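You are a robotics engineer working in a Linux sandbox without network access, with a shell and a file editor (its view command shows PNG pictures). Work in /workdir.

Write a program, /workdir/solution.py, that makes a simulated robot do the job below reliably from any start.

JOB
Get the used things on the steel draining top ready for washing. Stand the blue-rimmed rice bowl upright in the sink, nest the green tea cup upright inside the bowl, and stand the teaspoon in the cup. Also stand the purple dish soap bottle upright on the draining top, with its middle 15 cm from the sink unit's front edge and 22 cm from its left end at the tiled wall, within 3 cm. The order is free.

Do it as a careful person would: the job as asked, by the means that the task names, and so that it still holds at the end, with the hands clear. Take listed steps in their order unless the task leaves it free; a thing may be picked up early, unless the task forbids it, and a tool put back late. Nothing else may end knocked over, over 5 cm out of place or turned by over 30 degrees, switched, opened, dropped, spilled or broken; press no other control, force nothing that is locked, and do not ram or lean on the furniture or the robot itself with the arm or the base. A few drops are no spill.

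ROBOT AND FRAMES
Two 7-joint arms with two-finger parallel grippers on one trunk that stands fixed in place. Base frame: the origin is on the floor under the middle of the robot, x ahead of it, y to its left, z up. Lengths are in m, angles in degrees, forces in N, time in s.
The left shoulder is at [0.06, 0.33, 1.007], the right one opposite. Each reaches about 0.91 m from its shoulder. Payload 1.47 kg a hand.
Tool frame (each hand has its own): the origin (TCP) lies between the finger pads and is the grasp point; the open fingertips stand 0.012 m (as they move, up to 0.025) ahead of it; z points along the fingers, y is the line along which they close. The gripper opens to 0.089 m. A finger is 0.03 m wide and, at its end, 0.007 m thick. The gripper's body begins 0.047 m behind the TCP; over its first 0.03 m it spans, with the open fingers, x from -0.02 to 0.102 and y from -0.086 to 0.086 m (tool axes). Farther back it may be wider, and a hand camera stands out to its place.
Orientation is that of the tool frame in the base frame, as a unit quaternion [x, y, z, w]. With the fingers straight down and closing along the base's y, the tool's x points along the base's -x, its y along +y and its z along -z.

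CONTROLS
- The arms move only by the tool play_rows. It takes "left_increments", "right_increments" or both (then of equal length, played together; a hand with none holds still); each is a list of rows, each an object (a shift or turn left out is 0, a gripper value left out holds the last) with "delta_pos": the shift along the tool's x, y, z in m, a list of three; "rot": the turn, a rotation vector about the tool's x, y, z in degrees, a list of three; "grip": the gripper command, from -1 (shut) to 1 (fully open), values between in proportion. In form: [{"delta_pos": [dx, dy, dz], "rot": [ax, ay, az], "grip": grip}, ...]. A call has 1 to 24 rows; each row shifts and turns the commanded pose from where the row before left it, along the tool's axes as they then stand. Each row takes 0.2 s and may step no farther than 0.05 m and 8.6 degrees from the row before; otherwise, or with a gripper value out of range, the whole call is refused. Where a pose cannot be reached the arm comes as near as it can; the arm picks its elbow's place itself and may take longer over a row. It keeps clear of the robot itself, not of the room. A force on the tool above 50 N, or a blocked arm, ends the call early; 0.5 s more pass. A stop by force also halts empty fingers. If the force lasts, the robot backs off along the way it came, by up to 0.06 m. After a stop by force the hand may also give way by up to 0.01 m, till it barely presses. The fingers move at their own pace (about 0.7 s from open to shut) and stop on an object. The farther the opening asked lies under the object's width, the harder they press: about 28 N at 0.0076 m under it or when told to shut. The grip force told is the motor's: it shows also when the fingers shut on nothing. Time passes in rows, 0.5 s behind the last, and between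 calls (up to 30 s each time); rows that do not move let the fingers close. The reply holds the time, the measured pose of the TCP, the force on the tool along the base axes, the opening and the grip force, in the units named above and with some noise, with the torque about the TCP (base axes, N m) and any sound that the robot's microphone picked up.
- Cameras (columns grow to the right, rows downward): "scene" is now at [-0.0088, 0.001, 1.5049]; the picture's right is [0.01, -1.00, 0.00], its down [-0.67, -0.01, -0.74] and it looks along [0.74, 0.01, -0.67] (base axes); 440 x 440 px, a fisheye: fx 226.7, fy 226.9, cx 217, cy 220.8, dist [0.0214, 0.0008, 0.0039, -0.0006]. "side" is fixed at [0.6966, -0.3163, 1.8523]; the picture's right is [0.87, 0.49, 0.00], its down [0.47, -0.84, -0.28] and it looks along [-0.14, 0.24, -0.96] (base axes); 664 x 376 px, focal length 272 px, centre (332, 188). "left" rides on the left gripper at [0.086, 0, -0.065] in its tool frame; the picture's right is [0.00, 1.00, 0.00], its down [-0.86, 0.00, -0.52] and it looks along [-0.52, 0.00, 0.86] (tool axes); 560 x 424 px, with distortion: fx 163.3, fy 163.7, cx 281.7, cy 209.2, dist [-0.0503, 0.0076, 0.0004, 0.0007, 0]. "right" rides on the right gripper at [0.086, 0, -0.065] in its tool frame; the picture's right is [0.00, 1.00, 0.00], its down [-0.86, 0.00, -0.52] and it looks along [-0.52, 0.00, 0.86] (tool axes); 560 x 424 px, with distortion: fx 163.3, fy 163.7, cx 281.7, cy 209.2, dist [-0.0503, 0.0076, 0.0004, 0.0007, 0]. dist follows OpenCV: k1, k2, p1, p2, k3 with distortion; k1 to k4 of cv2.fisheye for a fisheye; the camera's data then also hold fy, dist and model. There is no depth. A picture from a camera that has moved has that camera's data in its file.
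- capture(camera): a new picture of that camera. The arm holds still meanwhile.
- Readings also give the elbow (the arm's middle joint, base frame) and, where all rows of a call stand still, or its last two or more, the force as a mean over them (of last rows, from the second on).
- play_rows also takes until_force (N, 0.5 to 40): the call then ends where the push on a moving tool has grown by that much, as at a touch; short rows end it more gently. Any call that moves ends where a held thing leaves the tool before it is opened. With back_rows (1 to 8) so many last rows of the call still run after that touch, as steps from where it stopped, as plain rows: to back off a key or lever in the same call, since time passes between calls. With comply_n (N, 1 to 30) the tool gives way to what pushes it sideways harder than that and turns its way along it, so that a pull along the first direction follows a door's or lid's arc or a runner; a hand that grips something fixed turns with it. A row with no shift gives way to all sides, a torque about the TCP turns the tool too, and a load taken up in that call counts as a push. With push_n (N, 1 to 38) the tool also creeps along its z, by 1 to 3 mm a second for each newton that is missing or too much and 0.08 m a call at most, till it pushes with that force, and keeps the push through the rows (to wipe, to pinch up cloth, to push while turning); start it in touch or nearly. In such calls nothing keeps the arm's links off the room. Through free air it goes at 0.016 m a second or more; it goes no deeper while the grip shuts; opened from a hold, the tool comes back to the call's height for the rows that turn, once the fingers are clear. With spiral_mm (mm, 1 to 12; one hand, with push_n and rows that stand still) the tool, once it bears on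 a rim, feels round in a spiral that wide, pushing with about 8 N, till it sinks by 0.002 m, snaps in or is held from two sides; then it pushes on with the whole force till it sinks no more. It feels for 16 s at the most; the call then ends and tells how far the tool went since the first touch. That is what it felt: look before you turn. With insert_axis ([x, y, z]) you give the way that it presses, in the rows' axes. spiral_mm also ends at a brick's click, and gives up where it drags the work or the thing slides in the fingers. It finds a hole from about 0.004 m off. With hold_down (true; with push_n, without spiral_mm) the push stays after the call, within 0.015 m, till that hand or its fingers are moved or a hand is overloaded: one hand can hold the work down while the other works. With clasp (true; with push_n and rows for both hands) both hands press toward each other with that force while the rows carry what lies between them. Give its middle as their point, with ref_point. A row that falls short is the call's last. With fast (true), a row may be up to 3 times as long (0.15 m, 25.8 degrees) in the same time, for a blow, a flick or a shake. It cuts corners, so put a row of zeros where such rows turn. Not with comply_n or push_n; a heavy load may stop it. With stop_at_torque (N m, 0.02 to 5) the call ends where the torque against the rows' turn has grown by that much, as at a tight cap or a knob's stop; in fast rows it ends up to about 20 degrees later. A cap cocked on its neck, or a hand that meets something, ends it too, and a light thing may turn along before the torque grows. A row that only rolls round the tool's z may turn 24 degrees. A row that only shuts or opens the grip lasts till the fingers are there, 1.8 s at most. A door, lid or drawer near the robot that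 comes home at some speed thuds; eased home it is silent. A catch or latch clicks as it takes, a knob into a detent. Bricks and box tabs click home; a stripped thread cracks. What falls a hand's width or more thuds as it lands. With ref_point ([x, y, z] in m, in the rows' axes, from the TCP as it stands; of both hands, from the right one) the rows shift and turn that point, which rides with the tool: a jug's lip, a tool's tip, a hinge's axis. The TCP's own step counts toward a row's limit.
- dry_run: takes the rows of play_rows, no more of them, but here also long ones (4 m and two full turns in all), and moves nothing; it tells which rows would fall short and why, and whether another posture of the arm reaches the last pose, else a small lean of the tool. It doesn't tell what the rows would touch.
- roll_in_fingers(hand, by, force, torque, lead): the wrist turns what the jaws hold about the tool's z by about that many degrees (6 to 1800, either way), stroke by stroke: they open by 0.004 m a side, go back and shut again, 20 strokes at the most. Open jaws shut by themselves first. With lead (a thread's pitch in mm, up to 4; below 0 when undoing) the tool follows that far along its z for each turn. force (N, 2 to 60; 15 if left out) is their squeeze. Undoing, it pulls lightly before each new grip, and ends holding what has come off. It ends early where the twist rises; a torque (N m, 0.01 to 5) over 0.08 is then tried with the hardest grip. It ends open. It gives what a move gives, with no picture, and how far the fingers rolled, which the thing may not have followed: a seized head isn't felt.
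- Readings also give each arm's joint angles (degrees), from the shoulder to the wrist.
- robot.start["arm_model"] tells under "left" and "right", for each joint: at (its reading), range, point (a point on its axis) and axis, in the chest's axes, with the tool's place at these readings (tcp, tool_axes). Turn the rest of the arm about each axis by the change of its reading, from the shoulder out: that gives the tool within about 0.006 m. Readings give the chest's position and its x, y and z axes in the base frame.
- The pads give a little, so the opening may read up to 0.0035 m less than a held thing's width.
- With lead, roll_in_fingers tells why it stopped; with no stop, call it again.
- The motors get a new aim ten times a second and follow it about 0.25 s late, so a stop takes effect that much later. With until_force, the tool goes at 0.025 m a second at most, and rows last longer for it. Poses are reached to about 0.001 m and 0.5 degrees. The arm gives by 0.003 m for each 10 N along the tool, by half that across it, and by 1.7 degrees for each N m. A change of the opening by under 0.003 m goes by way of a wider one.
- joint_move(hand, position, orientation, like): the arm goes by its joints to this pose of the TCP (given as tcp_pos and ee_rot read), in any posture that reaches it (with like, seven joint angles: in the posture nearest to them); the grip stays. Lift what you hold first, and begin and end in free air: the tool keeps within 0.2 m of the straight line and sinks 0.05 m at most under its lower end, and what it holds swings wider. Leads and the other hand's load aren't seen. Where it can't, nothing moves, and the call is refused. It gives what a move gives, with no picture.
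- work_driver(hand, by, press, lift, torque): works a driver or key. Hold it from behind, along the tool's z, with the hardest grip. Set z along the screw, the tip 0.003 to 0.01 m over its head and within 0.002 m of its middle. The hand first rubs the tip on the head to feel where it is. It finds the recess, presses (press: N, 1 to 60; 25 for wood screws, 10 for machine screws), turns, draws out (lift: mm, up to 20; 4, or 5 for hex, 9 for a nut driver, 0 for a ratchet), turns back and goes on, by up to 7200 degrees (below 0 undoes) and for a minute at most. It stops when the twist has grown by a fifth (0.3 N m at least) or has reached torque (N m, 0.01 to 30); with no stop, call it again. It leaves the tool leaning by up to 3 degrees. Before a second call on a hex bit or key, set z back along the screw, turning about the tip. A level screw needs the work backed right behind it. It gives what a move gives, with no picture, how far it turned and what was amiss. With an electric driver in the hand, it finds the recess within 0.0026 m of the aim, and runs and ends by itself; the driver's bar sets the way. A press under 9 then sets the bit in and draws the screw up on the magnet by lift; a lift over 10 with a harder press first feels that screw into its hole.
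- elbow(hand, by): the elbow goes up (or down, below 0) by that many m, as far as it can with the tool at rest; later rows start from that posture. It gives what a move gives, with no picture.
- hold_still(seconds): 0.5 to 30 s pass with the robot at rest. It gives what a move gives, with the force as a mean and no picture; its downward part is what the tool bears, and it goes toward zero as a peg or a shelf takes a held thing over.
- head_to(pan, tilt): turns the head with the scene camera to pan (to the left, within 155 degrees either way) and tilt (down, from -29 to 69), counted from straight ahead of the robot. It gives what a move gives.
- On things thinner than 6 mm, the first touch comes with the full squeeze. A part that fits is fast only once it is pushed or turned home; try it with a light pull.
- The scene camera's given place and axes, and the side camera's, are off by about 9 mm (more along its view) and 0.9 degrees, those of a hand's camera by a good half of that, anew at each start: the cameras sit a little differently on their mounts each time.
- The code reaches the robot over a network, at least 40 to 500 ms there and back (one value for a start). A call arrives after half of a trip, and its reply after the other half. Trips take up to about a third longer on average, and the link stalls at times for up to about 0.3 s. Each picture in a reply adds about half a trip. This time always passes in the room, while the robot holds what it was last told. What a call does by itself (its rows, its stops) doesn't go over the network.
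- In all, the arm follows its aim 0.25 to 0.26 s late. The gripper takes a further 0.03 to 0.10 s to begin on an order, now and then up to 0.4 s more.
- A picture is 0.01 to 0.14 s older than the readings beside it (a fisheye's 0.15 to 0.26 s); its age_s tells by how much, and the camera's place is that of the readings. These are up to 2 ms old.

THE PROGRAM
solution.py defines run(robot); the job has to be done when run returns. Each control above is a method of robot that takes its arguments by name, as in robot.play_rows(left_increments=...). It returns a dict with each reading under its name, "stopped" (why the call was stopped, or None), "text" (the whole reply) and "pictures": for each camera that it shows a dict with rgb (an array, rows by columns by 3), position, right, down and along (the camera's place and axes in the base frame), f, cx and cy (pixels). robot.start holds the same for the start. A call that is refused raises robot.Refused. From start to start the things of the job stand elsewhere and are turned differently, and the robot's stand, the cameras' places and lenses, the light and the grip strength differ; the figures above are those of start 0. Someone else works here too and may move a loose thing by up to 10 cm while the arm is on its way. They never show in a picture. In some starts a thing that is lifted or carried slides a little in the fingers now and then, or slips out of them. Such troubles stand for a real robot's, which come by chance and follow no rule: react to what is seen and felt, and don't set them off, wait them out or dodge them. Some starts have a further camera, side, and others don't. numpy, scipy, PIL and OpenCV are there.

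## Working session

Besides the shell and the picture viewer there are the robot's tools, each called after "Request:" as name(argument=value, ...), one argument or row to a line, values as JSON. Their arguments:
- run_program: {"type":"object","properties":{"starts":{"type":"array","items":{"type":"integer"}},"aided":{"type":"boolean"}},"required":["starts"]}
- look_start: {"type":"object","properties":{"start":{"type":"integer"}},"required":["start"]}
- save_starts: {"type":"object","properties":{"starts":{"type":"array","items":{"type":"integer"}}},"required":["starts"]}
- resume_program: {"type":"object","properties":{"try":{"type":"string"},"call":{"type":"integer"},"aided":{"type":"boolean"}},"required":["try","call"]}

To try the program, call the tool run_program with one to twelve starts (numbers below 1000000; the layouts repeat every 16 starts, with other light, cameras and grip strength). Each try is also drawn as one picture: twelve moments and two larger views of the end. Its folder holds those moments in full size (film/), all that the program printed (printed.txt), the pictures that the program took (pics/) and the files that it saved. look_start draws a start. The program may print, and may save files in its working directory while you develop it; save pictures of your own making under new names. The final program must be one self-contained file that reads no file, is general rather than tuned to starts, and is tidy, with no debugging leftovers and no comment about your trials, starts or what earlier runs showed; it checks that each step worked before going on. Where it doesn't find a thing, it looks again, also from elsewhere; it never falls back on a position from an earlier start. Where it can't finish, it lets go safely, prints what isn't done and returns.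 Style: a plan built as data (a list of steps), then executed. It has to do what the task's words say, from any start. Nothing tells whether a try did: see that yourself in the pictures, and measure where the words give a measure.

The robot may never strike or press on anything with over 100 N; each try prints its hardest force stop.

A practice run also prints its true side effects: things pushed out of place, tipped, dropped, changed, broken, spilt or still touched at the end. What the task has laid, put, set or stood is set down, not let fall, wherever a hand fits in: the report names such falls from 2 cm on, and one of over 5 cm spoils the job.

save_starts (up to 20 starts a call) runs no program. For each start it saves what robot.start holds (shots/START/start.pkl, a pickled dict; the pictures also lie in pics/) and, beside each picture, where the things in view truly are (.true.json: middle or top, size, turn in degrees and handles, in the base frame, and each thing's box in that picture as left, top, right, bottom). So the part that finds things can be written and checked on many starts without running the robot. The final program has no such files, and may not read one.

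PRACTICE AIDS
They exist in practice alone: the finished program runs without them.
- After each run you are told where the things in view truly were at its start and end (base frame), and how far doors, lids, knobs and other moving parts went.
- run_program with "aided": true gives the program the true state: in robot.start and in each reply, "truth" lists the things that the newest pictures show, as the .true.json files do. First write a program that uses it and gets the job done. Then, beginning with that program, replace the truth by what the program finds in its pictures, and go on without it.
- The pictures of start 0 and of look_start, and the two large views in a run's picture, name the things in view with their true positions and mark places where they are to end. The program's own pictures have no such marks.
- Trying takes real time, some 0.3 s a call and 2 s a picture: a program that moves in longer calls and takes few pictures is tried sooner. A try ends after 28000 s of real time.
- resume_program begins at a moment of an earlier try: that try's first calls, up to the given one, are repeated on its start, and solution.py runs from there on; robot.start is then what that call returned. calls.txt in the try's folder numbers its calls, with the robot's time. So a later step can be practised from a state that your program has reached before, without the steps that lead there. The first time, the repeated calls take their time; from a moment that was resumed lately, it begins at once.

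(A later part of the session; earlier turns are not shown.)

View /workdir/pics/t.png

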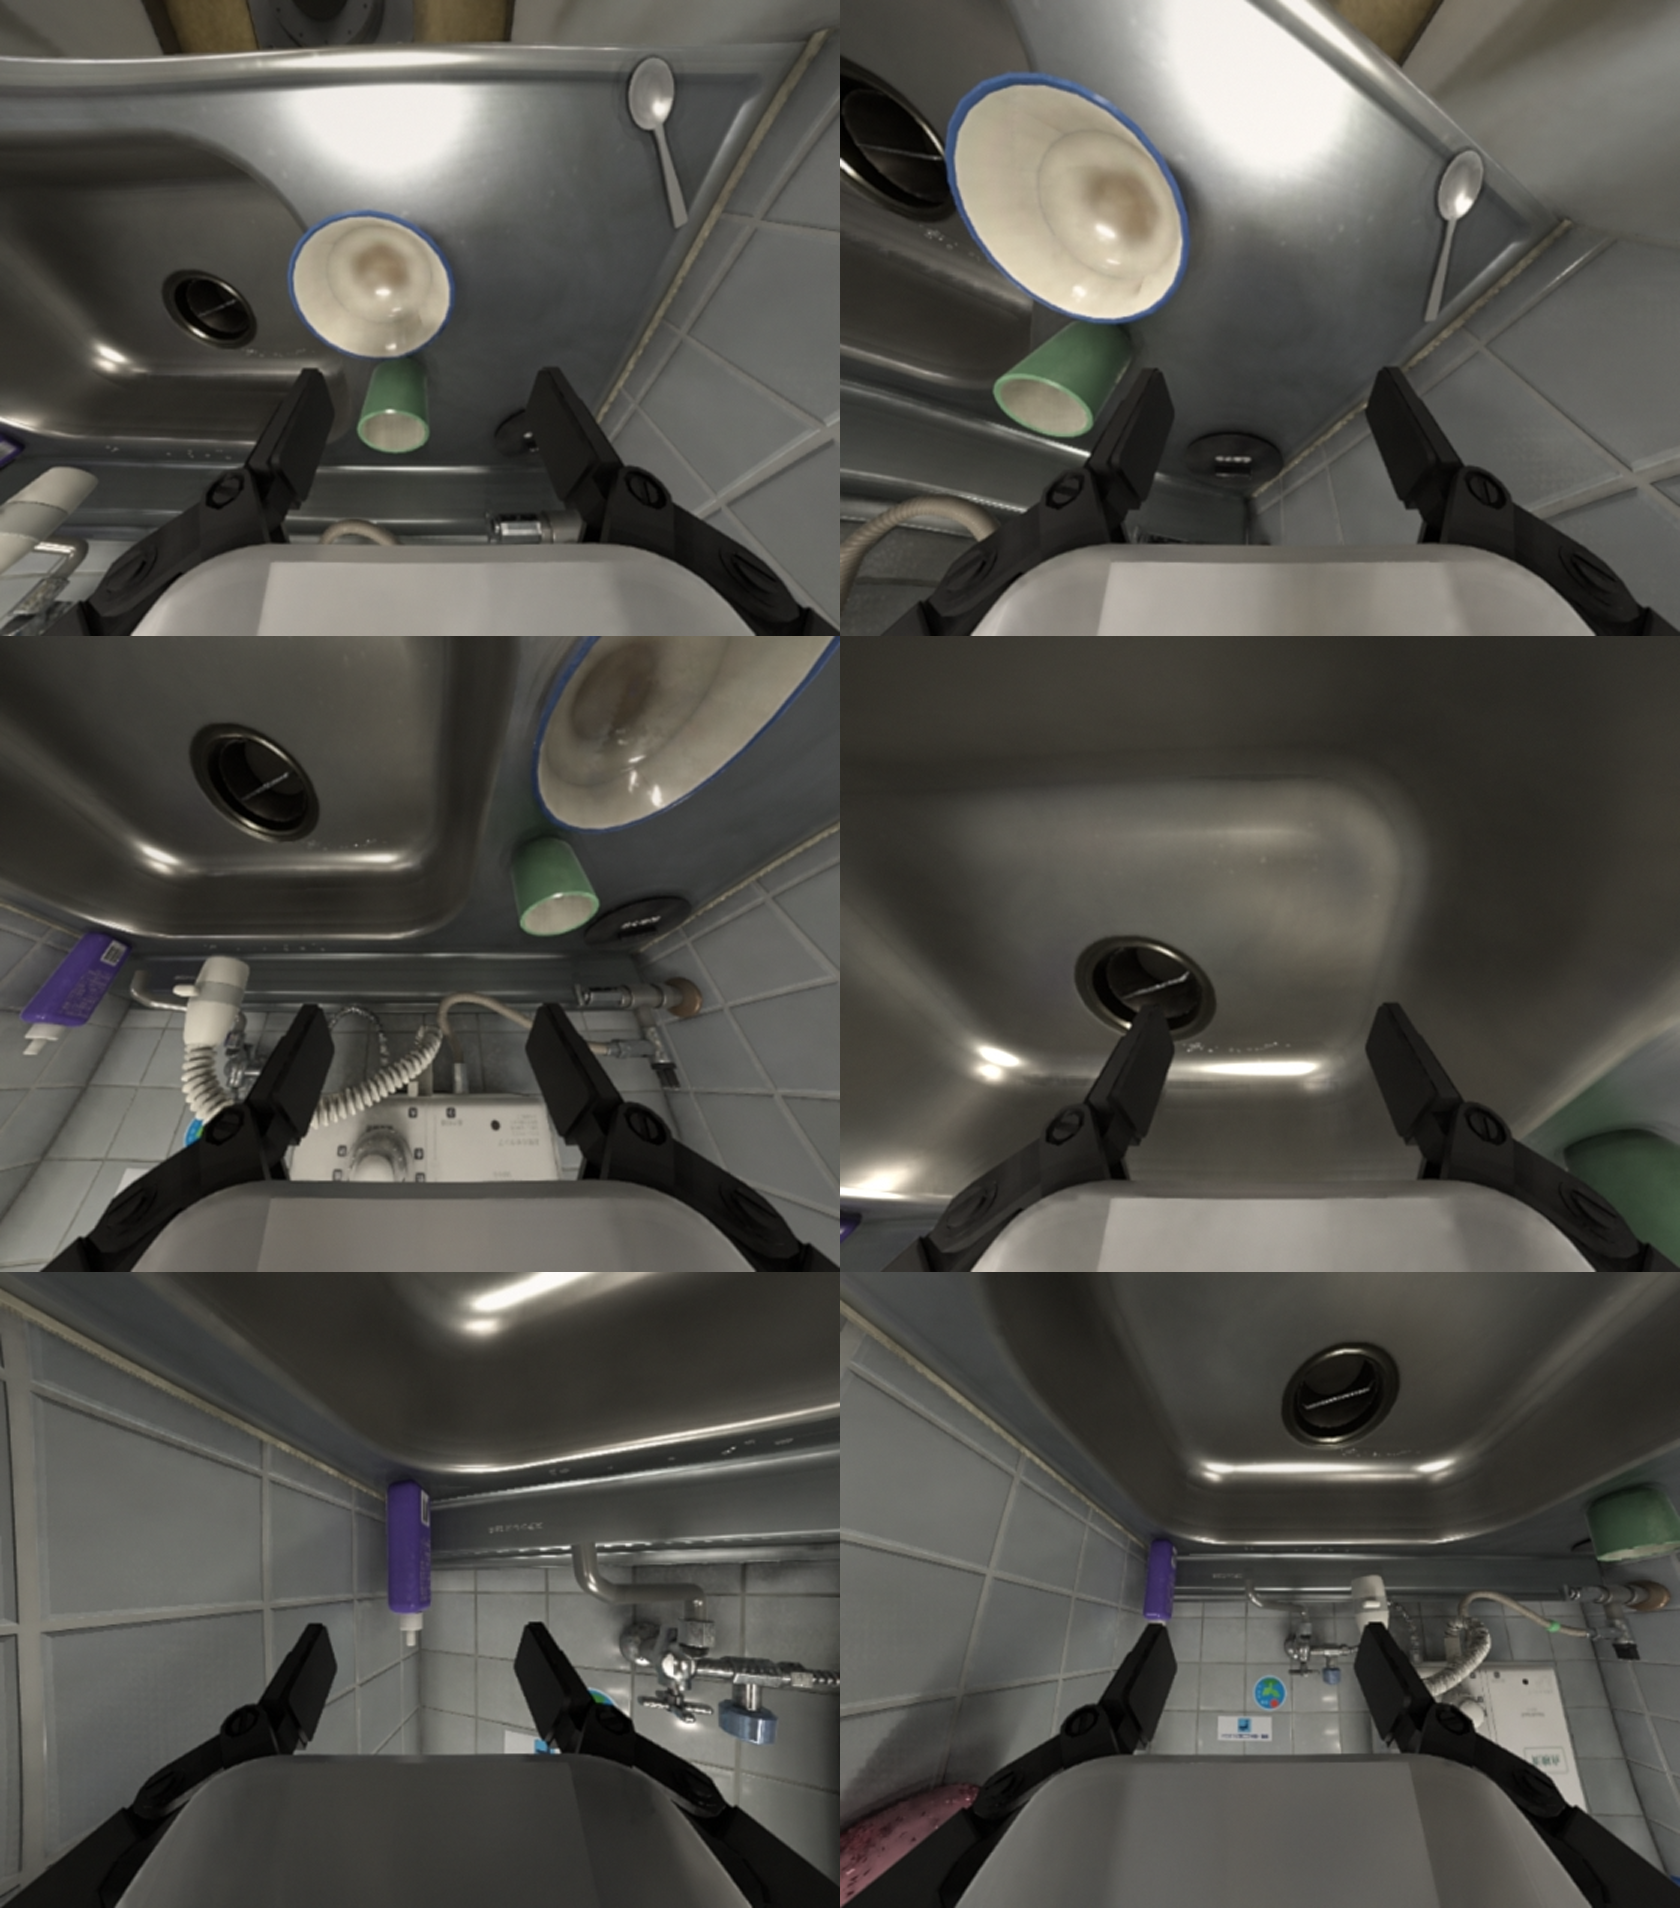

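```bash
cd /workdir; mkdir -p src; cat > src/10_geometry.py <<'E'
"""Stack the used bowl, cup and spoon in the sink and stand the soap on the draining top.

Lengths are in metres. Poses are 4 x 4 matrices in the base frame, often many of them stacked.
"""
import itertools
from collections import namedtuple

import cv2
import numpy as np
from scipy import ndimage
from scipy.optimize import least_squares
from scipy.spatial.transform import Rotation


class Trouble(Exception):
    """Something did not go as planned; the step may be tried again."""


# ---------------------------------------------------------------- geometry

AHEAD, LEFT, UP = np.eye(3)


def unit(v):
    return v / np.linalg.norm(v, axis=-1, keepdims=True)


def pose(rotation=np.eye(3), position=np.zeros(3)):
    rotation, position = np.asarray(rotation, float), np.asarray(position, float)
    out = np.zeros(np.broadcast_shapes(rotation.shape[:-2], position.shape[:-1]) + (4, 4))
    out[..., :3, :3], out[..., :3, 3], out[..., 3, 3] = rotation, position, 1.0
    return out


def shift(vector):
    return pose(position=vector)


def turn(axis, degrees):
    """Pose that turns about an axis through the origin."""
    vector = np.radians(np.asarray(degrees, float))[..., None] * axis
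    return pose(Rotation.from_rotvec(vector).as_matrix())


def nudge(values):
    """Pose from a shift and a rotation vector in radians."""
    return pose(Rotation.from_rotvec(values[3:6]).as_matrix(), values[:3])


def inverse(frame):
    return np.linalg.inv(frame)


def carry(frame, points):
    """Points of one frame in its parent's axes."""
    return np.asarray(points, float) @ frame[:3, :3].T + frame[:3, 3]


def difference(start, end):
    """Shift and rotation vector, in base axes, that lead from start to end."""
    rotation = end[..., :3, :3] @ np.swapaxes(start[..., :3, :3], -1, -2)
    return end[..., :3, 3] - start[..., :3, 3], Rotation.from_matrix(rotation).as_rotvec()


def apart(start, end):
    """Distance and angle in degrees between poses."""
    move, spin = difference(start, end)
    return np.linalg.norm(move, axis=-1), np.degrees(np.linalg.norm(spin, axis=-1))


def blend(start, end, share):
    move, spin = difference(start, end)
    return pose(Rotation.from_rotvec(spin * share).as_matrix() @ start[..., :3, :3],
                start[..., :3, 3] + move * share)


def tilt_of(frame):
    return np.degrees(np.arccos(np.clip(frame[2, 2], -1, 1)))


def heading_of(vector):
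    return np.degrees(np.arctan2(vector[1], vector[0]))


def tool_attitude(heading, lean, roll=0.0):
    """Fingers down with the camera toward heading, then leant toward the camera and rolled.

    With a lean above 0 the fingers point toward the heading and the camera is on top.
    """
    return turn(UP, heading) @ turn(AHEAD, roll) @ turn(LEFT, -np.asarray(lean)) @ turn(AHEAD, 180)


def combinations(*choices):
    """Every combination of the choices, as one array per choice."""
    return np.array(list(itertools.product(*choices)), float).T


def circle(radius, height, count=48):
    angle = np.linspace(0, 2 * np.pi, count, endpoint=False)
    return np.stack([radius * np.cos(angle), radius * np.sin(angle), np.full(count, height)], 1)


def box_distance(points, low, high):
    outside = np.maximum(np.asarray(low) - points, points - np.asarray(high))
    return np.linalg.norm(np.maximum(outside, 0), axis=-1) + np.minimum(outside.max(-1), 0)


def cylinder_distance(points, start, end, radius):
    start, end = np.asarray(start, float), np.asarray(end, float)
    offset = points - (start + end) / 2
    along = offset @ unit(end - start)
    side = np.sqrt(np.maximum((offset ** 2).sum(-1) - along ** 2, 0)) - radius
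    cap = np.abs(along) - np.linalg.norm(end - start) / 2
    return np.hypot(np.maximum(side, 0), np.maximum(cap, 0)) + np.minimum(np.maximum(side, cap), 0)


E
cat > src/20_room.py <<'E'
# ---------------------------------------------------------------- the sink unit and its fittings
# Unit frame: origin on the floor under the middle of the front edge, x to the back, y to the left.

TOP, SINK_FLOOR = 0.80, 0.64
HALF_WIDTH, DEPTH = 0.495, 0.55
SINK_MIDDLE = np.array([0.24, -0.143])
SINK_HALF, SINK_CORNER, SINK_TAPER = np.array([0.195, 0.29]), 0.10, 0.035
FITTING_BOXES = [
    ((0.485, -0.5, 0.7), (0.6, 0.5, 0.895)),        # back ledge
    ((0.41, -0.02, 0.99), (0.6, 0.30, 1.40)),       # water heater
    ((0.385, 0.01, 1.05), (0.42, 0.09, 1.135)),     # its dial
    ((0.43, 0.09, 0.87), (0.6, 0.5, 1.07)),         # gas hose and cocks
    ((0.45, -0.24, 0.93), (0.6, 0.09, 1.09)),       # tap and water valve
    ((0.125, -0.5, 1.08), (0.21, -0.44, 1.31)),     # sponge on its hook
    ((0.30, 0.26, 1.24), (0.6, 0.42, 1.55)),        # cloth on its rail
    ((0.05, 0.46, 1.24), (0.20, 0.5, 1.40)),        # hook
]
FITTING_CYLINDERS = [
    ((0.48, 0.11, 0.975), (0.355, -0.03, 0.99), 0.025),     # outlet hose
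    ((0.365, -0.015, 0.99), (0.325, -0.125, 0.985), 0.028),
    ((0.328, -0.115, 1.0), (0.328, -0.115, 0.885), 0.034),  # its head and lever
    ((0.47, -0.175, 0.925), (0.385, -0.275, 0.915), 0.028),  # spout
    ((0.39, 0.42, 0.8), (0.39, 0.42, 0.825), 0.07),         # drain lid
]
ROBOT_BOXES = [((-0.25, -0.46, 0.0), (0.17, 0.46, 0.745))]
ROBOT_CYLINDERS = [((-0.07, 0, 0.7), (-0.07, 0, 1.45), 0.05), ((-0.05, 0, 1.38), (-0.05, 0, 1.65), 0.11)]


def inside_sink(points):
    """How far points of the unit frame lie inside the sink's side walls; below 0 outside."""
    narrowing = SINK_TAPER * np.clip((TOP - points[..., 2]) / (TOP - SINK_FLOOR), 0, 1)
    corner = np.abs(points[..., :2] - SINK_MIDDLE) - SINK_HALF + SINK_CORNER
    outside = np.linalg.norm(np.maximum(corner, 0), axis=-1) + np.minimum(corner.max(-1), 0)
    return SINK_CORNER - outside - narrowing


def surface_distance(points):
    """Distance of unit-frame points from the top and the sink's floor and sides."""
    height = points[..., 2] - TOP
    free = np.maximum(inside_sink(points), -points[..., 0])
    beside = np.where(free > 0, np.hypot(free, np.maximum(height, 0)), np.maximum(height, free))
    return np.minimum(beside, points[..., 2] - SINK_FLOOR)


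def fitting_distance(points):
    """Distance of unit-frame points from the walls and all that is fixed to them."""
    nearest = np.minimum(HALF_WIDTH - np.abs(points[..., 1]), DEPTH - points[..., 0])
    for box in FITTING_BOXES:
        nearest = np.minimum(nearest, box_distance(points, *box))
    for cylinder in FITTING_CYLINDERS:
        nearest = np.minimum(nearest, cylinder_distance(points, *cylinder))
    return nearest


E
cat > src/30_arm.py <<'E'
# ---------------------------------------------------------------- model of an arm

OPEN = 0.089
# Spheres round the right arm with all joints at 0: link, centre from the shoulder, radius.
LINK_SPHERES = [
    (2, (0, 0, .10), .055), (2, (0, 0, .17), .05), (2, (.03, 0, .24), .05),
    (2, (.0525, .02, .293), .055), (2, (.0525, -.03, .293), .055),
    (3, (.0525, -.08, .293), .055), (3, (.015, -.08, .338), .055), (3, (-.025, -.075, .385), .055),
    (3, (-.025, -.035, .39), .052), (3, (-.025, 0, .395), .052), (3, (-.025, 0, .445), .05),
    (3, (-.025, 0, .49), .05), (4, (-.025, -.04, .54), .042), (4, (-.025, -.06, .585), .042),
    (4, (-.025, -.058, .6355), .05), (5, (-.025, -.02, .6355), .046), (5, (-.025, .018, .6355), .047),
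    (5, (-.065, .01, .64), .046), (5, (-.101, 0, .643), .05), (5, (-.101, 0, .685), .044),
    (5, (-.101, 0, .72), .05),
]
UPPER_ARM, WRIST_ON = slice(0, 5), slice(14, None)
LINK_MARGIN, WRIST_MARGIN, HAND_MARGIN, FINGER_MARGIN, SELF_MARGIN = 0.018, 0.012, 0.007, 0.001, 0.03
JOINT_MARGIN = np.radians(7)
ELBOW_BEND = np.radians([30, 172])
SEED_RANGE = np.radians([[-90, -50, -90, 50, -150, -40, -170], [120, 60, 90, 150, 150, 140, 170]])


def finger_pivot(opening):
    """Where a finger hinges (tool y and z) at this opening; its tip lies 0.061 farther along z."""
    side = opening / 2 + 0.026
    return side, -0.091 + np.sqrt(0.055 ** 2 - (side - 0.035) ** 2)


def fingertip_reach(opening):
    return finger_pivot(opening)[1] + 0.061


def hand_spheres(opening):
    """Rows of x, y, z, radius and margin round the gripper, in the tool frame."""
    side, depth = finger_pivot(opening)
    knuckle = np.arctan2(depth + 0.091, side - 0.035) - np.radians(22)
    pad = opening / 2
    body = [(0, .016, -.122, .043), (0, .025, -.09, .034), (0, .03, -.067, .024),
            (0, .035 + .048 * np.cos(knuckle), -.091 + .048 * np.sin(knuckle), .012)]
    finger = [(0, side, depth, .011), (0, pad + .016, depth + .016, .013)]
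    for x in (-1, 1):
        finger += [(x * .008, pad + .008, depth + .028, .009), (x * .0095, pad + .005, depth + .043, .007),
                   (x * .0115, pad + .0035, depth + .0575, .0042)]
    half = [row + (HAND_MARGIN,) for row in body] + [row + (FINGER_MARGIN,) for row in finger]
    camera = [(0, 0, -.067, .024), (.055, 0, -.10, .024), (.086, 0, -.07, .027)]
    return np.vstack([half, np.multiply(half, [1, -1, 1, 1, 1]), [row + (HAND_MARGIN,) for row in camera]])


class Kinematics:
    """Forward and inverse kinematics of one arm, for many postures (radians) at once."""

    def __init__(self, model, chest, mirrored):
        self.points = carry(chest, model["point"])
        self.axes = unit(np.array(model["axis"])) @ chest[:3, :3].T
        self.tool = chest @ pose(np.transpose(model["tool_axes"]), model["tcp"])
        self.limits = np.radians(model["range"])
        self.limits[3] = ELBOW_BEND
        straight = self.links(-np.radians([model["at"]]))[0]
        self.points = np.array([carry(link, point) for link, point in zip(straight, self.points)])
        self.axes = np.einsum("jab,jb->ja", straight[:, :3, :3], self.axes)
        self.tool = straight[6] @ self.tool
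        self.sphere_links = [link for link, _, _ in LINK_SPHERES]
        centres = np.array([centre for _, centre, _ in LINK_SPHERES]) * [1, -1 if mirrored else 1, 1]
        self.sphere_centres = self.points[1] + centres @ chest[:3, :3].T
        self.sphere_sizes = np.array([(radius, LINK_MARGIN if link < 4 else WRIST_MARGIN)
                                      for link, _, radius in LINK_SPHERES])

    def links(self, joints):
        frames, frame = [], np.eye(4)
        for axis, point, angle in zip(self.axes, self.points, joints.T):
            cross = np.cross(np.eye(3), axis)
            rotation = (np.eye(3) + np.sin(angle)[:, None, None] * cross
                        + (1 - np.cos(angle))[:, None, None] * (cross @ cross))
            frame = frame @ pose(rotation, point - rotation @ point)
            frames.append(frame)
        return np.stack(frames, 1)

    def forward(self, joints):
        return self.links(joints)[:, 6] @ self.tool

    def approach(self, joints, targets, damping=1e-5, longest=0.6):
        """One least-motion step toward the targets, the way the arm itself follows a row."""
        links = self.links(joints)
        tools = links[:, 6] @ self.tool
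        axes = np.einsum("njab,jb->nja", links[..., :3, :3], self.axes)
        points = np.einsum("njab,jb->nja", links[..., :3, :3], self.points) + links[..., :3, 3]
        rates = np.concatenate([np.cross(axes, tools[:, None, :3, 3] - points), axes], -1)
        wanted = np.concatenate(difference(tools, targets), -1)[..., None]
        step = (rates @ np.linalg.solve(np.swapaxes(rates, 1, 2) @ rates + damping * np.eye(6), wanted))[..., 0]
        return joints + step * np.minimum(1, longest / (np.abs(step).max(1, keepdims=True) + 1e-9))

    def reaches(self, joints, targets):
        distance, angle = apart(self.forward(joints), targets)
        return (distance < 0.002) & (angle < 1)

    def postures(self, targets, tries, random):
        """Several postures for each target: the targets' indices and the joints."""
        index = np.repeat(np.arange(len(targets)), tries)
        joints = random.uniform(*SEED_RANGE, (len(index), 7))
        for damping in [1e-2] * 7 + [1e-4] * 7:
            joints = (self.approach(joints, targets[index], damping) + np.pi) % (2 * np.pi) - np.pi
        good = self.reaches(joints, targets[index]) & (self.joint_slack(joints) > 0)
        return index[good], joints[good]

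    def joint_slack(self, joints):
        """Room to the joints' ends, scaled to compare with clearances."""
        room = np.minimum(joints - self.limits[:, 0], self.limits[:, 1] - joints).min(-1)
        return 0.15 * (room - JOINT_MARGIN)

    def spheres(self, joints, tool_spheres):
        """Centres (postures x spheres x 3), radii and margins of the arm and what rides on it."""
        links = self.links(joints)
        own = links[:, self.sphere_links]
        arm = np.einsum("nsab,sb->nsa", own[..., :3, :3], self.sphere_centres) + own[..., :3, 3]
        tools = links[:, 6] @ self.tool
        hand = tool_spheres[:, :3] @ np.swapaxes(tools[:, :3, :3], 1, 2) + tools[:, None, :3, 3]
        sizes = np.vstack([self.sphere_sizes, tool_spheres[:, 3:]])
        return np.concatenate([arm, hand], 1), sizes[:, 0], sizes[:, 1]


E
python3 - <<'E'
exec(open('/workdir/src/10_geometry.py').read()+open('/workdir/src/20_room.py').read()+open('/workdir/src/30_arm.py').read())
import sys; sys.path.insert(0,'/workdir')
from tools import start
import time,pickle
st=start(0)
for h in ['left','right']:
    K=Kinematics(st['arm_model'][h],pose(np.array(st['chest axes']).T,st['chest position']),h=='left')
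    print(K.forward(np.radians([st[h+'_joint angles']]))[0].round(4),st[h+'_tcp_pos'])
print(tool_attitude(180,0).round(2), tool_attitude(0,30).round(2))
T=shift([.5,-.2,1])@tool_attitude(np.linspace(0,360,100),20)
t=time.time(); i,q=K.postures(T,30,np.random.default_rng(0)); print(len(i),time.time()-t)
t=time.time(); c,r,m=K.spheres(q,hand_spheres(.089)); d=fitting_distance(c); s=surface_distance(c); print(c.shape,time.time()-t)
print(hand_spheres(.089)[:,1].max(),fingertip_reach(.089),fingertip_reach(0))
# joint_move analysis
import re
for run in ['004']:
    L=pickle.load(open(f'/workdir/runs/{run}_start0/log.pkl','rb')); q=np.array(st['right_joint angles'])
    for l in open(f'/workdir/runs/{run}_start0/printed.txt'):
        m=re.match(r'(\d+) dq \[(.*?)\] err \[(.*?)\]',l) or re.match(r'(refused) \[(.*?)\]()',l)
        if not m: continue
        dq=np.fromstring(m[2],sep=' '); e=np.fromstring(m[3],sep=' ') if m[3] else None
        Q=np.radians(q+np.linspace(0,1,30)[:,None]*dq); P=K.forward(Q)[:,:3,3]; u=unit(P[-1]-P[0]); o=P-P[0]
        dev=np.linalg.norm(o-np.clip(o@u,0,np.linalg.norm(P[-1]-P[0]))[:,None]*u,axis=1).max(); sink=min(P[0,2],P[-1,2])-P[:,2].min()
        if e is None or abs(e).max()>10 or dev>.17 or sink>.04: print(m[1],round(dev,3),round(sink,3),None if e is None else abs(e).max(),np.degrees(Q[-1]).round())
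        if e is not None: q=q+dq+e
E
```

```text
[[-1.     -0.0018 -0.0007  0.3103]
 [-0.0018  1.      0.0007  0.2396]
 [ 0.0007  0.0007 -1.      1.1926]
 [ 0.      0.      0.      1.    ]] [0.3103, 0.2393, 1.1926]
[[-1.      0.0006 -0.0004  0.3853]
 [ 0.0006  1.      0.0006 -0.0689]
 [ 0.0004  0.0006 -1.      1.0901]
 [ 0.      0.      0.      1.    ]] [0.3855, -0.0689, 1.0899]
[[-1.  0.  0.  0.]
 [ 0.  1.  0.  0.]
 [ 0.  0. -1.  0.]
 [ 0.  0.  0.  1.]] [[ 0.87 -0.    0.5   0.  ]
 [ 0.   -1.   -0.    0.  ]
 [ 0.5   0.   -0.87  0.  ]
 [ 0.    0.    0.    1.  ]]
2185 0.5721397399902344
(2185, 48, 3) 0.1528463363647461
0.07745979471145453 0.012008927622589947 0.024258639865002145
1 0.188 0.0 1.7 [ 124.   -4.  -86.   55.  -40.  -54. -122.]
2 0.024 0.0 17.7 [  84.   -4.  -48.   22.   34.  -13. -168.]
3 0.274 0.0 1.8 [-29. -10.  59. 109.  55.  82. -51.]
4 0.047 0.0 23.1 [-38. -54.  31. 106.  58.  81.  28.]
7 0.188 0.0 1.2 [ 15. -28.  73.  36. -49. -54.  53.]
9 0.158 0.0 129.6 [-31. -32. -71.  20. -23. -36. -61.]
refused 0.09 0.0 None [  20.  -32.   88.   61. -113.   56.  -70.]
refused 0.041 0.004 None [133.  46.  58.  22. -25.  40. 123.]
refused 0.068 0.008 None [ 95.  15.  79. 112. 145. 112.  17.]
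32 0.187 0.0 6.0 [138.  11.  29. 130.  -8. -25.  65.]
33 0.207 0.0 2.7 [101. -10.  53.  45.  61. -28. 120.]
34 0.172 0.0 15.6 [  0. -18.  14.  24. 127. -44.  14.]
35 0.098 0.0 13.7 [ 44.   2.  27.  55. 108. -45. -33.]
36 0.055 0.0 165.6 [-11. -38.  21. 116.  24. -28. -24.]
39 0.266 0.0 4.3 [-17. -11.  57.  27. -80. 100.   9.]
```

```bash
cd /workdir; cat > src/50_motion.py <<'E'
# ---------------------------------------------------------------- moving an arm

MOST_ROWS = 24
BRISK, CAREFUL, SLOW = 0.045, 0.028, 0.012      # longest step of a row
DEGREES_PER_METRE = 180                         # how a turn counts against a step
NO_LOAD = np.zeros((0, 5))
SURFACE = "surface"


class Arm:
    """One arm: its readings, how clear a posture is, and its moves."""

    def __init__(self, job, name):
        self.job, self.name, self.robot = job, name, job.robot
        start = job.readings
        chest = pose(np.transpose(start["chest axes"]), start["chest position"])
        self.model = Kinematics(start["arm_model"][name], chest, mirrored=name == "left")
        self.aim = self.tool
        self.width = OPEN           # how far apart the fingers are meant to be
        self.load = NO_LOAD         # spheres round what the hand holds

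    def reading(self, what):
        return self.job.readings[f"{self.name}_{what}"]

    @property
    def joints(self):
        return np.radians(self.reading("joint angles"))

    @property
    def tool(self):
        return pose(Rotation.from_quat(self.reading("ee_rot")).as_matrix(), self.reading("tcp_pos"))

    def tool_spheres(self, width=None, load=None):
        return np.vstack([hand_spheres(self.width if width is None else width),
                          self.load if load is None else load])

    def slack(self, joints, width=None, load=None, touching=()):
        """Clearance beyond its margin of every sphere in every posture; the last column is the joints'.

        Fingers and load are not checked against the things (or SURFACE) named in touching.
        """
        centres, radii, margins = self.model.spheres(joints, self.tool_spheres(width, load))
        local = carry(inverse(self.job.unit), centres)
        distances = {SURFACE: surface_distance(local), **self.job.thing_distances(centres)}
        nearest = fitting_distance(local)
        for name, distance in distances.items():
            if name in touching:
                distance[:, margins <= FINGER_MARGIN] = np.inf
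            nearest = np.minimum(nearest, distance)
        slack = np.minimum(nearest - margins, self.robot_distance(centres, radii) - SELF_MARGIN) - radii
        return np.column_stack([slack, self.model.joint_slack(joints)])

    def robot_distance(self, centres, radii):
        """Distance of this arm's spheres from the trunk, the other arm and its own upper arm."""
        other = self.job.other_arm(self)
        there, sizes, _ = other.model.spheres(other.joints[None], other.tool_spheres())
        squares = (centres ** 2).sum(-1)[..., None] - 2 * centres @ there[0].T + (there[0] ** 2).sum(-1)
        nearest = (np.sqrt(np.maximum(squares, 0)) - sizes).min(-1)
        for box in ROBOT_BOXES:
            nearest = np.minimum(nearest, box_distance(centres, *box))
        for cylinder in ROBOT_CYLINDERS:
            nearest = np.minimum(nearest, cylinder_distance(centres, *cylinder))
        for arm in (self, other):
            shoulder = arm.model.points[1]
            column = cylinder_distance(centres[:, WRIST_ON], shoulder - 0.3 * UP, shoulder + 0.06 * UP, 0.09)
            nearest[:, WRIST_ON] = np.minimum(nearest[:, WRIST_ON], column)
        upper = np.linalg.norm(centres[:, WRIST_ON, None] - centres[:, None, UPPER_ARM], axis=-1)
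        nearest[:, WRIST_ON] = np.minimum(nearest[:, WRIST_ON], (upper - radii[UPPER_ARM]).min(-1))
        return nearest

    def play(self, rows, **options):
        """Play rows; tells why they stopped, or None."""
        for first in range(0, len(rows), MOST_ROWS):
            increments = {f"{self.name}_increments": rows[first:first + MOST_ROWS]}
            stopped = self.job.note(self.robot.play_rows(**increments, **options))
            if stopped:
                return stopped
        return None

    def trace(self, poses, **options):
        """Go through the poses, one a row; tells why that stopped, or None."""
        rows = []
        for target in poses:
            step = inverse(self.aim) @ target
            spin = Rotation.from_matrix(step[:3, :3]).as_rotvec(degrees=True)
            rows.append({"delta_pos": step[:3, 3].tolist(), "rot": spin.tolist()})
            self.aim = target
        stopped = self.play(rows, **options)
        distance, angle = apart(self.aim, self.tool)
        if stopped or distance > 0.008 or angle > 3:
            self.aim = self.tool
            return stopped or "it fell short"
        return None

    def follow(self, *targets, pace=BRISK):
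        """Go straight to each target in turn, easing in and out."""
        poses, start = [], self.aim
        for target in targets:
            distance, angle = apart(start, target)
            count = max(1, int(np.ceil(np.pi / 2 * max(distance, angle / DEGREES_PER_METRE) / pace)))
            poses += [blend(start, target, (1 - np.cos(np.pi * (k + 1) / count)) / 2) for k in range(count)]
            start = target
        stopped = self.trace(poses)
        if stopped:
            raise Trouble(f"the {self.name} arm did not arrive: {stopped}")

    def feel(self, target, force=3.0, step=0.004):
        """Go slowly toward the target till something is touched; tells whether it was."""
        count = max(1, int(np.ceil(apart(self.aim, target)[0] / step)))
        poses = [blend(self.aim, target, (k + 1) / count) for k in range(count)]
        return self.trace(poses, until_force=force) is not None

    def set_width(self, width, steps=1):
        """Open or shut the fingers to this width; tells the width that they then have."""
        widths = np.linspace(self.width, width, steps + 1)[1:]
        self.width = width
        if self.play([{"grip": float(np.clip(2 * w / OPEN - 1, -1, 1))} for w in widths]):
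            self.aim = self.tool
        return self.reading("opening")

    def travel(self, goal):
        """Go by the joints to a posture, round whatever is in the way."""
        for _ in range(3):
            if np.abs(goal - self.joints).max() < np.radians(1):
                break
            for joints in self.joint_path(goal):
                if not self.joint_move(joints):
                    break
            else:
                return
        else:
            raise Trouble(f"the {self.name} arm did not take up its posture")

    def joint_move(self, joints):
        """One stretch of a joint path; tells whether the arm ended in that posture."""
        target = self.model.forward(joints[None])[0]
        stopped = self.job.note(self.robot.joint_move(
            hand=self.name, position=target[:3, 3].tolist(), like=np.degrees(joints).tolist(),
            orientation=Rotation.from_matrix(target[:3, :3]).as_quat().tolist()))
        self.aim = self.tool
        if stopped:
            raise Trouble(f"the {self.name} arm did not arrive: {stopped}")
        wanted, reached = self.model.spheres(np.array([joints, self.joints]), NO_LOAD)[0]
        return np.linalg.norm(wanted - reached, axis=-1).max() < 0.02

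    def joint_path(self, goal):
        """Postures that lead to the goal by clear stretches, each straight in the joints."""
        start, random = self.joints, self.job.random
        ends = self.slack(np.array([start, goal])) - 0.002

        def clear(origins, targets, room):
            """Which stretches keep room, or near the path's ends as much as those have."""
            origins, targets = np.broadcast_arrays(np.atleast_2d(origins), np.atleast_2d(targets))
            alive = np.arange(len(origins))
            for shares in ([.5], [.25, .75], np.arange(1, 8, 2) / 8, np.arange(1, 32, 2) / 32):
                if len(alive):
                    share = np.reshape(shares, (-1, 1, 1))
                    joints = (origins[alive] * (1 - share) + targets[alive] * share).reshape(-1, 7)
                    away = [0.05 * np.linalg.norm(joints - end, axis=1)[:, None] for end in (start, goal)]
                    needed = np.minimum(room, np.minimum(ends[0] + away[0], ends[1] + away[1]))
                    needed[:, -1] = -np.inf
                    alive = alive[(self.slack(joints) >= needed).reshape(len(shares), len(alive), -1).all((0, 2))]
            return alive

        for room, spread in ((0.02, 0.35), (0.01, 0.5), (0.0, 0.7)):
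            if len(clear(start, goal, room)):
                return self.shortened([start, goal])
            share = random.uniform(0, 1, (600, 1))
            vias = start * (1 - share) + goal * share + spread * random.uniform(0.2, 1, (600, 1)) * random.normal(size=(600, 7))
            slack = self.slack(vias)
            vias = vias[(slack[:, :-1].min(1) > room) & (slack[:, -1] > 0)]
            early, late = clear(start, vias, room), clear(vias, goal, room)
            first, second = np.meshgrid(early, late)
            paths = np.stack(np.broadcast_arrays(start, vias[first.ravel()], vias[second.ravel()], goal), 1)
            lengths = np.linalg.norm(np.diff(paths, axis=1), axis=-1)
            paths = paths[np.argsort(lengths.sum(1) + 0.5 * (lengths[:, 1] > 0))[:150]]
            for path in paths[clear(paths[:, 1], paths[:, 2], room)]:
                return self.shortened(path)
        raise Trouble(f"no clear way for the {self.name} arm")

    @staticmethod
    def shortened(path):
        """The path cut into stretches short enough for the tool to stay near its straight line."""
        return [start + (end - start) * (k + 1) / count
                for start, end in zip(path, path[1:])
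                for count in [int(np.ceil(np.abs(end - start).max() / np.radians(100)))]
                for k in range(count)]


class Rehearsal:
    """Many candidate ways of doing a move, followed in thought and thinned out leg by leg."""

    def __init__(self, arm, costs, first=None, tries=8, **state):
        """Candidates begin at their first pose in any posture or, with none, where the arm is."""
        self.arm = arm
        if first is None:
            self.index = np.arange(len(costs))
            self.start = np.tile(arm.joints, (len(costs), 1))
        else:
            self.index, self.start = arm.model.postures(first, tries, arm.job.random)
        self.joints = self.start
        self.cost = costs[self.index] + 0.04 * np.linalg.norm(self.start - arm.joints, axis=1)
        if first is not None and len(self.index):
            self.judge(arm.slack(self.joints, **state).min(1))

    def judge(self, slack, most=160):
        """Charge for little clearance and keep the best candidates that have some."""
        self.cost = self.cost + np.exp(-np.maximum(slack, 0) / 0.008)
        keep = np.flatnonzero(slack > 0)
        keep = keep[np.argsort(self.cost[keep])][:most] if most else keep
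        self.index, self.start, self.joints, self.cost = (
            part[keep] for part in (self.index, self.start, self.joints, self.cost))

    def leg(self, targets, **state):
        """Follow each candidate in a straight line to its target."""
        if not len(self.index):
            return self
        model = self.arm.model
        targets = targets[self.index] if targets.ndim == 3 else np.tile(targets, (len(self.index), 1, 1))
        origins = model.forward(self.joints)
        distance, angle = apart(origins, targets)
        count = int(np.ceil(max(distance.max() / 0.025, angle.max() / 7, 1)))
        slack = np.full(len(targets), np.inf)
        for k in range(count):
            before, between = self.joints, blend(origins, targets, (k + 1) / count)
            self.joints = model.approach(model.approach(before, between), between)
            smooth = model.reaches(self.joints, between) & (np.abs(self.joints - before).max(1) < 0.4)
            slack = np.minimum(slack, np.where(smooth, self.arm.slack(self.joints, **state).min(1), -1))
        self.judge(slack)
        return self

    def best(self, what):
        """The best candidate's index and the posture that it begins in."""
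        if not len(self.index):
            raise Trouble(f"no clear way to {what}")
        return self.index[0], self.start[0]


E
cat > exp/rec.py <<'E'

import pickle as _pickle, traceback as _tb
class _Rec:
    def __init__(s,r): s._r=r; s.log=[('start',{},r.start)]; s.start=r.start; s.Refused=r.Refused
    def __getattr__(s,n):
        f=getattr(s._r,n)
        def g(**k):
            try: o=f(**k)
            except s.Refused as e: print('REFUSED',n,e); raise
            s.log.append((n,k,o))
            for l in o['text'].split('\n'):
                if any(w in l for w in ('leant','sound','heard','thud','left the','slid')): print('  !!',len(s.log)-1,o.get('t'),l)
            return o
        return g
_run=run
def run(robot):
    r=_Rec(robot)
    try: _run(r)
    finally: _pickle.dump(r.log,open('log.pkl','wb'))
E
cat > exp/stub.py <<'E'
np.set_printoptions(precision=4,suppress=True,linewidth=200)
class Job:
    def __init__(s,robot):
        s.robot=robot; s.readings=dict(robot.start); s.random=np.random.default_rng(0)
        s.T={t['name']:t for t in robot.start['truth']}
        s.unit=shift([s.T['sink bowl']['top'][0]-0.245,0,0])
        s.left,s.right=Arm(s,'left'),Arm(s,'right')
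    def other_arm(s,a): return s.left if a is s.right else s.right
    def note(s,r): s.readings.update(r); return r['stopped']
    def thing_distances(s,p):
        o={}
        for n,r in (('used rice bowl',.058),('tea cup',.033),('dish soap bottle',.033)):
            t=s.T[n]; c=t['centre']; o[n]=cylinder_distance(p,(c[0],c[1],t['foot_top_z'][0]),(c[0],c[1],t['foot_top_z'][1]),r)
        return o
def goto(arm,T,then=None,**st):
    T=T[None] if T.ndim==2 else T
    r=Rehearsal(arm,np.zeros(len(T)),T,tries=max(8,200//len(T)))
    if then is not None: r.leg(then@T,**st)
    i,q=r.best('go'); arm.travel(q); arm.follow(T[i]); return T[i]
E
cat > exp/e4.py <<'E'
def run(robot):
    j=Job(robot); L,R=j.left,j.right
    def cap(a,tag):
        robot.hold_still(seconds=0.5); robot.capture(camera=a.name); print('cap',tag)
    def probe(a,T,d,tag):
        try:
            T=goto(a,T)
            hit=a.feel(shift(d)@T,3.0,0.002)
            t=a.tool; tips=carry(t,[[x,y,fingertip_reach(0)] for x in (-.015,.015) for y in (-.007,.007)])
            print(tag,hit,'tip',tips[np.argmax(tips@d)],'tcp',t[:3,3],'F',a.reading('contact_force'),j.readings['stopped'])
            a.follow(T,pace=SLOW)
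        except Trouble as e: print(tag,e)
    goto(R,shift([.28,-.3,1.28])@tool_attitude(np.arange(0,360,30),0))
    for p,h,l in [((.45,.25,1.08),180,0),((.5,.25,1.03),90,10),((.5,.25,1.03),0,20),((.5,.2,1.03),270,10),((.55,.25,.98),180,-35),((.5,.33,1.0),200,-50),((.5,0,1.0),180,-50),((.5,0,0.95),0,20),((.5,-.05,0.9),90,10),((.5,-.1,0.95),180,0),((.45,0.1,1.25),180,-60),((.45,0.2,1.2),240,-60),((.45,0.1,1.2),130,-60)]:
        try: goto(L,shift(p)@tool_attitude(h,l)); cap(L,(p,h,l))
        except Trouble as e: print(p,h,l,e)
    L.set_width(0)
    A=tool_attitude(np.arange(0,360,30),0)
    for p in [(.4,.3),(.55,.38),(.345,.25)]: probe(L,shift(p+(.845,))@A,-UP*.04,('top',p))
    for p in [(.5,0),(.55,0.03),(.55,-.02),(.6,0.0),(.5,-.1)]: probe(L,shift(p+(.685,))@A,-UP*.04,('floor',p))
    probe(L,shift((.55,.445,.9))@tool_attitude([90,270],[45,-45]),LEFT*.06,'leftwall')
    probe(L,shift((.55,.07,.74))@tool_attitude([90,270],[35,-35]),LEFT*.08,'sinkleft')
    probe(L,shift((.3,.2,.8))@tool_attitude([0,180],[20,-20]),AHEAD*.06,'front')
    L.set_width(OPEN)
    goto(L,shift([.28,.3,1.28])@tool_attitude(np.arange(0,360,30),0))
    for p,h,l in [((.5,-.15,1.0),180,0),((.5,-.15,1.0),90,10),((.5,-.2,1.0),270,10),((.5,-.2,1.0),0,20),((.6,-.33,.98),150,-50),((.68,-.38,.96),150,-55),((.66,-.36,.98),-30,55),((.62,-.3,1.05),180,-70),((.4,-.25,1.15),130,-60)]:
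        try: goto(R,shift(p)@tool_attitude(h,l)); cap(R,(p,h,l))
        except Trouble as e: print(p,h,l,e)
    R.set_width(0)
    probe(R,shift((.6,-.445,.9))@tool_attitude([90,270],[-45,45]),-LEFT*.06,'rightwall')
    robot.capture(camera='scene'); robot.capture(camera='side')
E
cat src/10* src/20* src/30* src/50* exp/stub.py exp/e4.py exp/rec.py > solution.py
```

```text
(no output)
```

Request:
run_program(
  starts=[0],
  aided=true,
)

```text
start 0: the program ran to its end; ended at 289 s after 177 calls; force stops 0; side effects: none; picture: runs/006_start0/film.png
truly, at the start (base frame, m): used rice bowl middle [0.495, 0.213, 0.831], turned -95.0 degrees; sink bowl top [0.59, -0.146, 0.64], turned -90.0 degrees; tea cup middle [0.625, 0.22, 0.839], turned -101.0 degrees; teaspoon middle [0.408, 0.428, 0.802], turned -140.0 degrees; dish soap bottle middle [0.781, -0.453, 0.894], turned -5.0 degrees; draining top top [0.55, 0.32, 0.8], turned -90.0 degrees; heater outlet lever middle [0.652, -0.124, 0.94], turned to 0.0 degrees (shut 0.0, open 70.0); heater outlet hose middle [0.711, -0.021, 0.988], turned to 0.0 degrees (shut 0.0, open 40.0); heater ignition button middle [0.738, 0.05, 1.093], slid to -0.0 (shut 0.0, open 0.005); heater temperature dial middle [0.753, 0.05, 1.093], turned to 100.0 degrees (shut 0.0, open 200.0); net sponge middle [0.515, -0.472, 1.163], turned -85.0 degrees; heater capacity slider middle [0.782, 0.083, 1.018], slid to 0.032 (shut 0.0, open 0.032)
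truly, at the end (base frame, m): used rice bowl middle [0.495, 0.213, 0.831], turned -95.0 degrees; sink bowl top [0.59, -0.146, 0.64], turned -90.0 degrees; tea cup middle [0.625, 0.22, 0.839], turned -101.0 degrees; teaspoon middle [0.408, 0.428, 0.802], turned -140.0 degrees; dish soap bottle middle [0.781, -0.453, 0.894], turned -5.0 degrees; draining top top [0.55, 0.32, 0.8], turned -90.0 degrees; net sponge middle [0.515, -0.472, 1.163], turned -85.0 degrees; cold tap spout middle [0.771, -0.234, 0.922], turned to 0.0 degrees (shut 0.0, open 100.0); heater outlet lever middle [0.652, -0.124, 0.94], turned to 0.0 degrees (shut 0.0, open 70.0); cold tap handle middle [0.845, -0.185, 1.042], turned to 0.0 degrees (shut 0.0, open 150.0); heater water valve middle [0.845, -0.131, 1.049], turned to 180.0 degrees (shut 0.0, open 180.0); drain basket middle [0.638, -0.148, 0.588], turned -70.0 degrees; heater outlet hose middle [0.711, -0.021, 0.988], turned to 0.0 degrees (shut 0.0, open 40.0)
truly, parts that move: heater outlet lever turns from 0 (shut) to 70 (open) degrees: 0 at the start, 0 to 0 on the way, 0 at the end; heater outlet hose turns from 0 (shut) to 40 (open) degrees: 0 at the start, 0 to 0 on the way, 0 at the end; heater ignition button slides from 0 (shut) to 5 (open) mm: -0 at the start, -0 to -0 on the way, -0 at the end; heater temperature dial turns from 0 (shut) to 200 (open) degrees: 100 at the start, 100 to 100 on the way, 100 at the end; heater capacity slider slides from 0 (shut) to 32 (open) mm: 32 at the start, 32 to 32 on the way, 32 at the end; cold tap spout turns from 0 (shut) to 100 (open) degrees: 0 at the start, 0 to 0 on the way, 0 at the end; heater water valve turns from 0 (shut) to 180 (open) degrees: 180 at the start, 180 to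 180 on the way, 180 at the end; cold tap handle turns from 0 (shut) to 150 (open) degrees: 0 at the start, 0 to 0 on the way, 0 at the end
 force on the tool changed by as much as was asked; the commanded pose now lies on the row's line, as far along as the tool got
('floor', (0.55, 0.03)) True tip [0.5658 0.0228 0.64  ] tcp [0.5508 0.0296 0.6643] F [0.3, -0.5, 0.1] stopped in row 13 (left hand): the force on the tool changed by as much as was asked; the commanded pose now lies on the row's line, as far along as the tool got
('floor', (0.55, -0.02)) True tip [ 0.5347 -0.013   0.6399] tcp [ 0.5497 -0.0199  0.6642] F [-0.6, -0.1, 0.0] stopped in row 13 (left hand): the force on the tool changed by as much as was asked; the commanded pose now lies on the row's line, as far along as the tool got
('floor', (0.6, 0.0)) True tip [0.586  0.0071 0.6401] tcp [0.601  0.0001 0.6644] F [-0.1, -0.5, 0.9] stopped in row 13 (left hand): the force on the tool changed by as much as was asked; the commanded pose now lies on the row's line, as far along as the tool got
('floor', (0.5, -0.1)) True tip [ 0.5159 -0.1031  0.64  ] tcp [ 0.4995 -0.1016  0.6643] F [0.3, -0.3, 1.1] stopped in row 13 (left hand): the force on the tool changed by as much as was asked; the commanded pose now lies on the row's line, as far along as the tool got
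leftwall True tip [0.5565 0.4943 0.8936] tcp [0.5495 0.4665 0.9001] F [0.1, -0.6, 0.5] stopped in row 13 (left hand): the force on the tool changed by as much as was asked; the commanded pose now lies on the row's line, as far along as the tool got
sinkleft True tip [0.5424 0.1433 0.7293] tcp [0.5494 0.1171 0.7406] F [-0.4, -0.5, 0.9] stopped in row 4 (left hand): the force on the tool changed by as much as was asked; the commanded pose now lies on the row's line, as far along as the tool got
front True tip [0.3471 0.2067 0.7823] tcp [0.3246 0.1997 0.7998] F [-1.1, -0.7, 0.3] stopped in row 14 (left hand): the force on the tool changed by as much as was asked; the commanded pose now lies on the row's line, as far along as the tool got
cap ((0.5, -0.15, 1.0), 180, 0)
cap ((0.5, -0.15, 1.0), 90, 10)
cap ((0.5, -0.2, 1.0), 270, 10)
cap ((0.5, -0.2, 1.0), 0, 20)
cap ((0.6, -0.33, 0.98), 150, -50)
cap ((0.68, -0.38, 0.96), 150, -55)
cap ((0.66, -0.36, 0.98), -30, 55)
cap ((0.62, -0.3, 1.05), 180, -70)
cap ((0.4, -0.25, 1.15), 130, -60)
rightwall True tip [ 0.6066 -0.5012  0.8941] tcp [ 0.5996 -0.4734  0.9006] F [0.6, 0.5, -0.1] stopped in row 17 (right hand): the force on the tool changed by as much as was asked; the commanded pose now lies on the row's line, as far along as the tool got
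```

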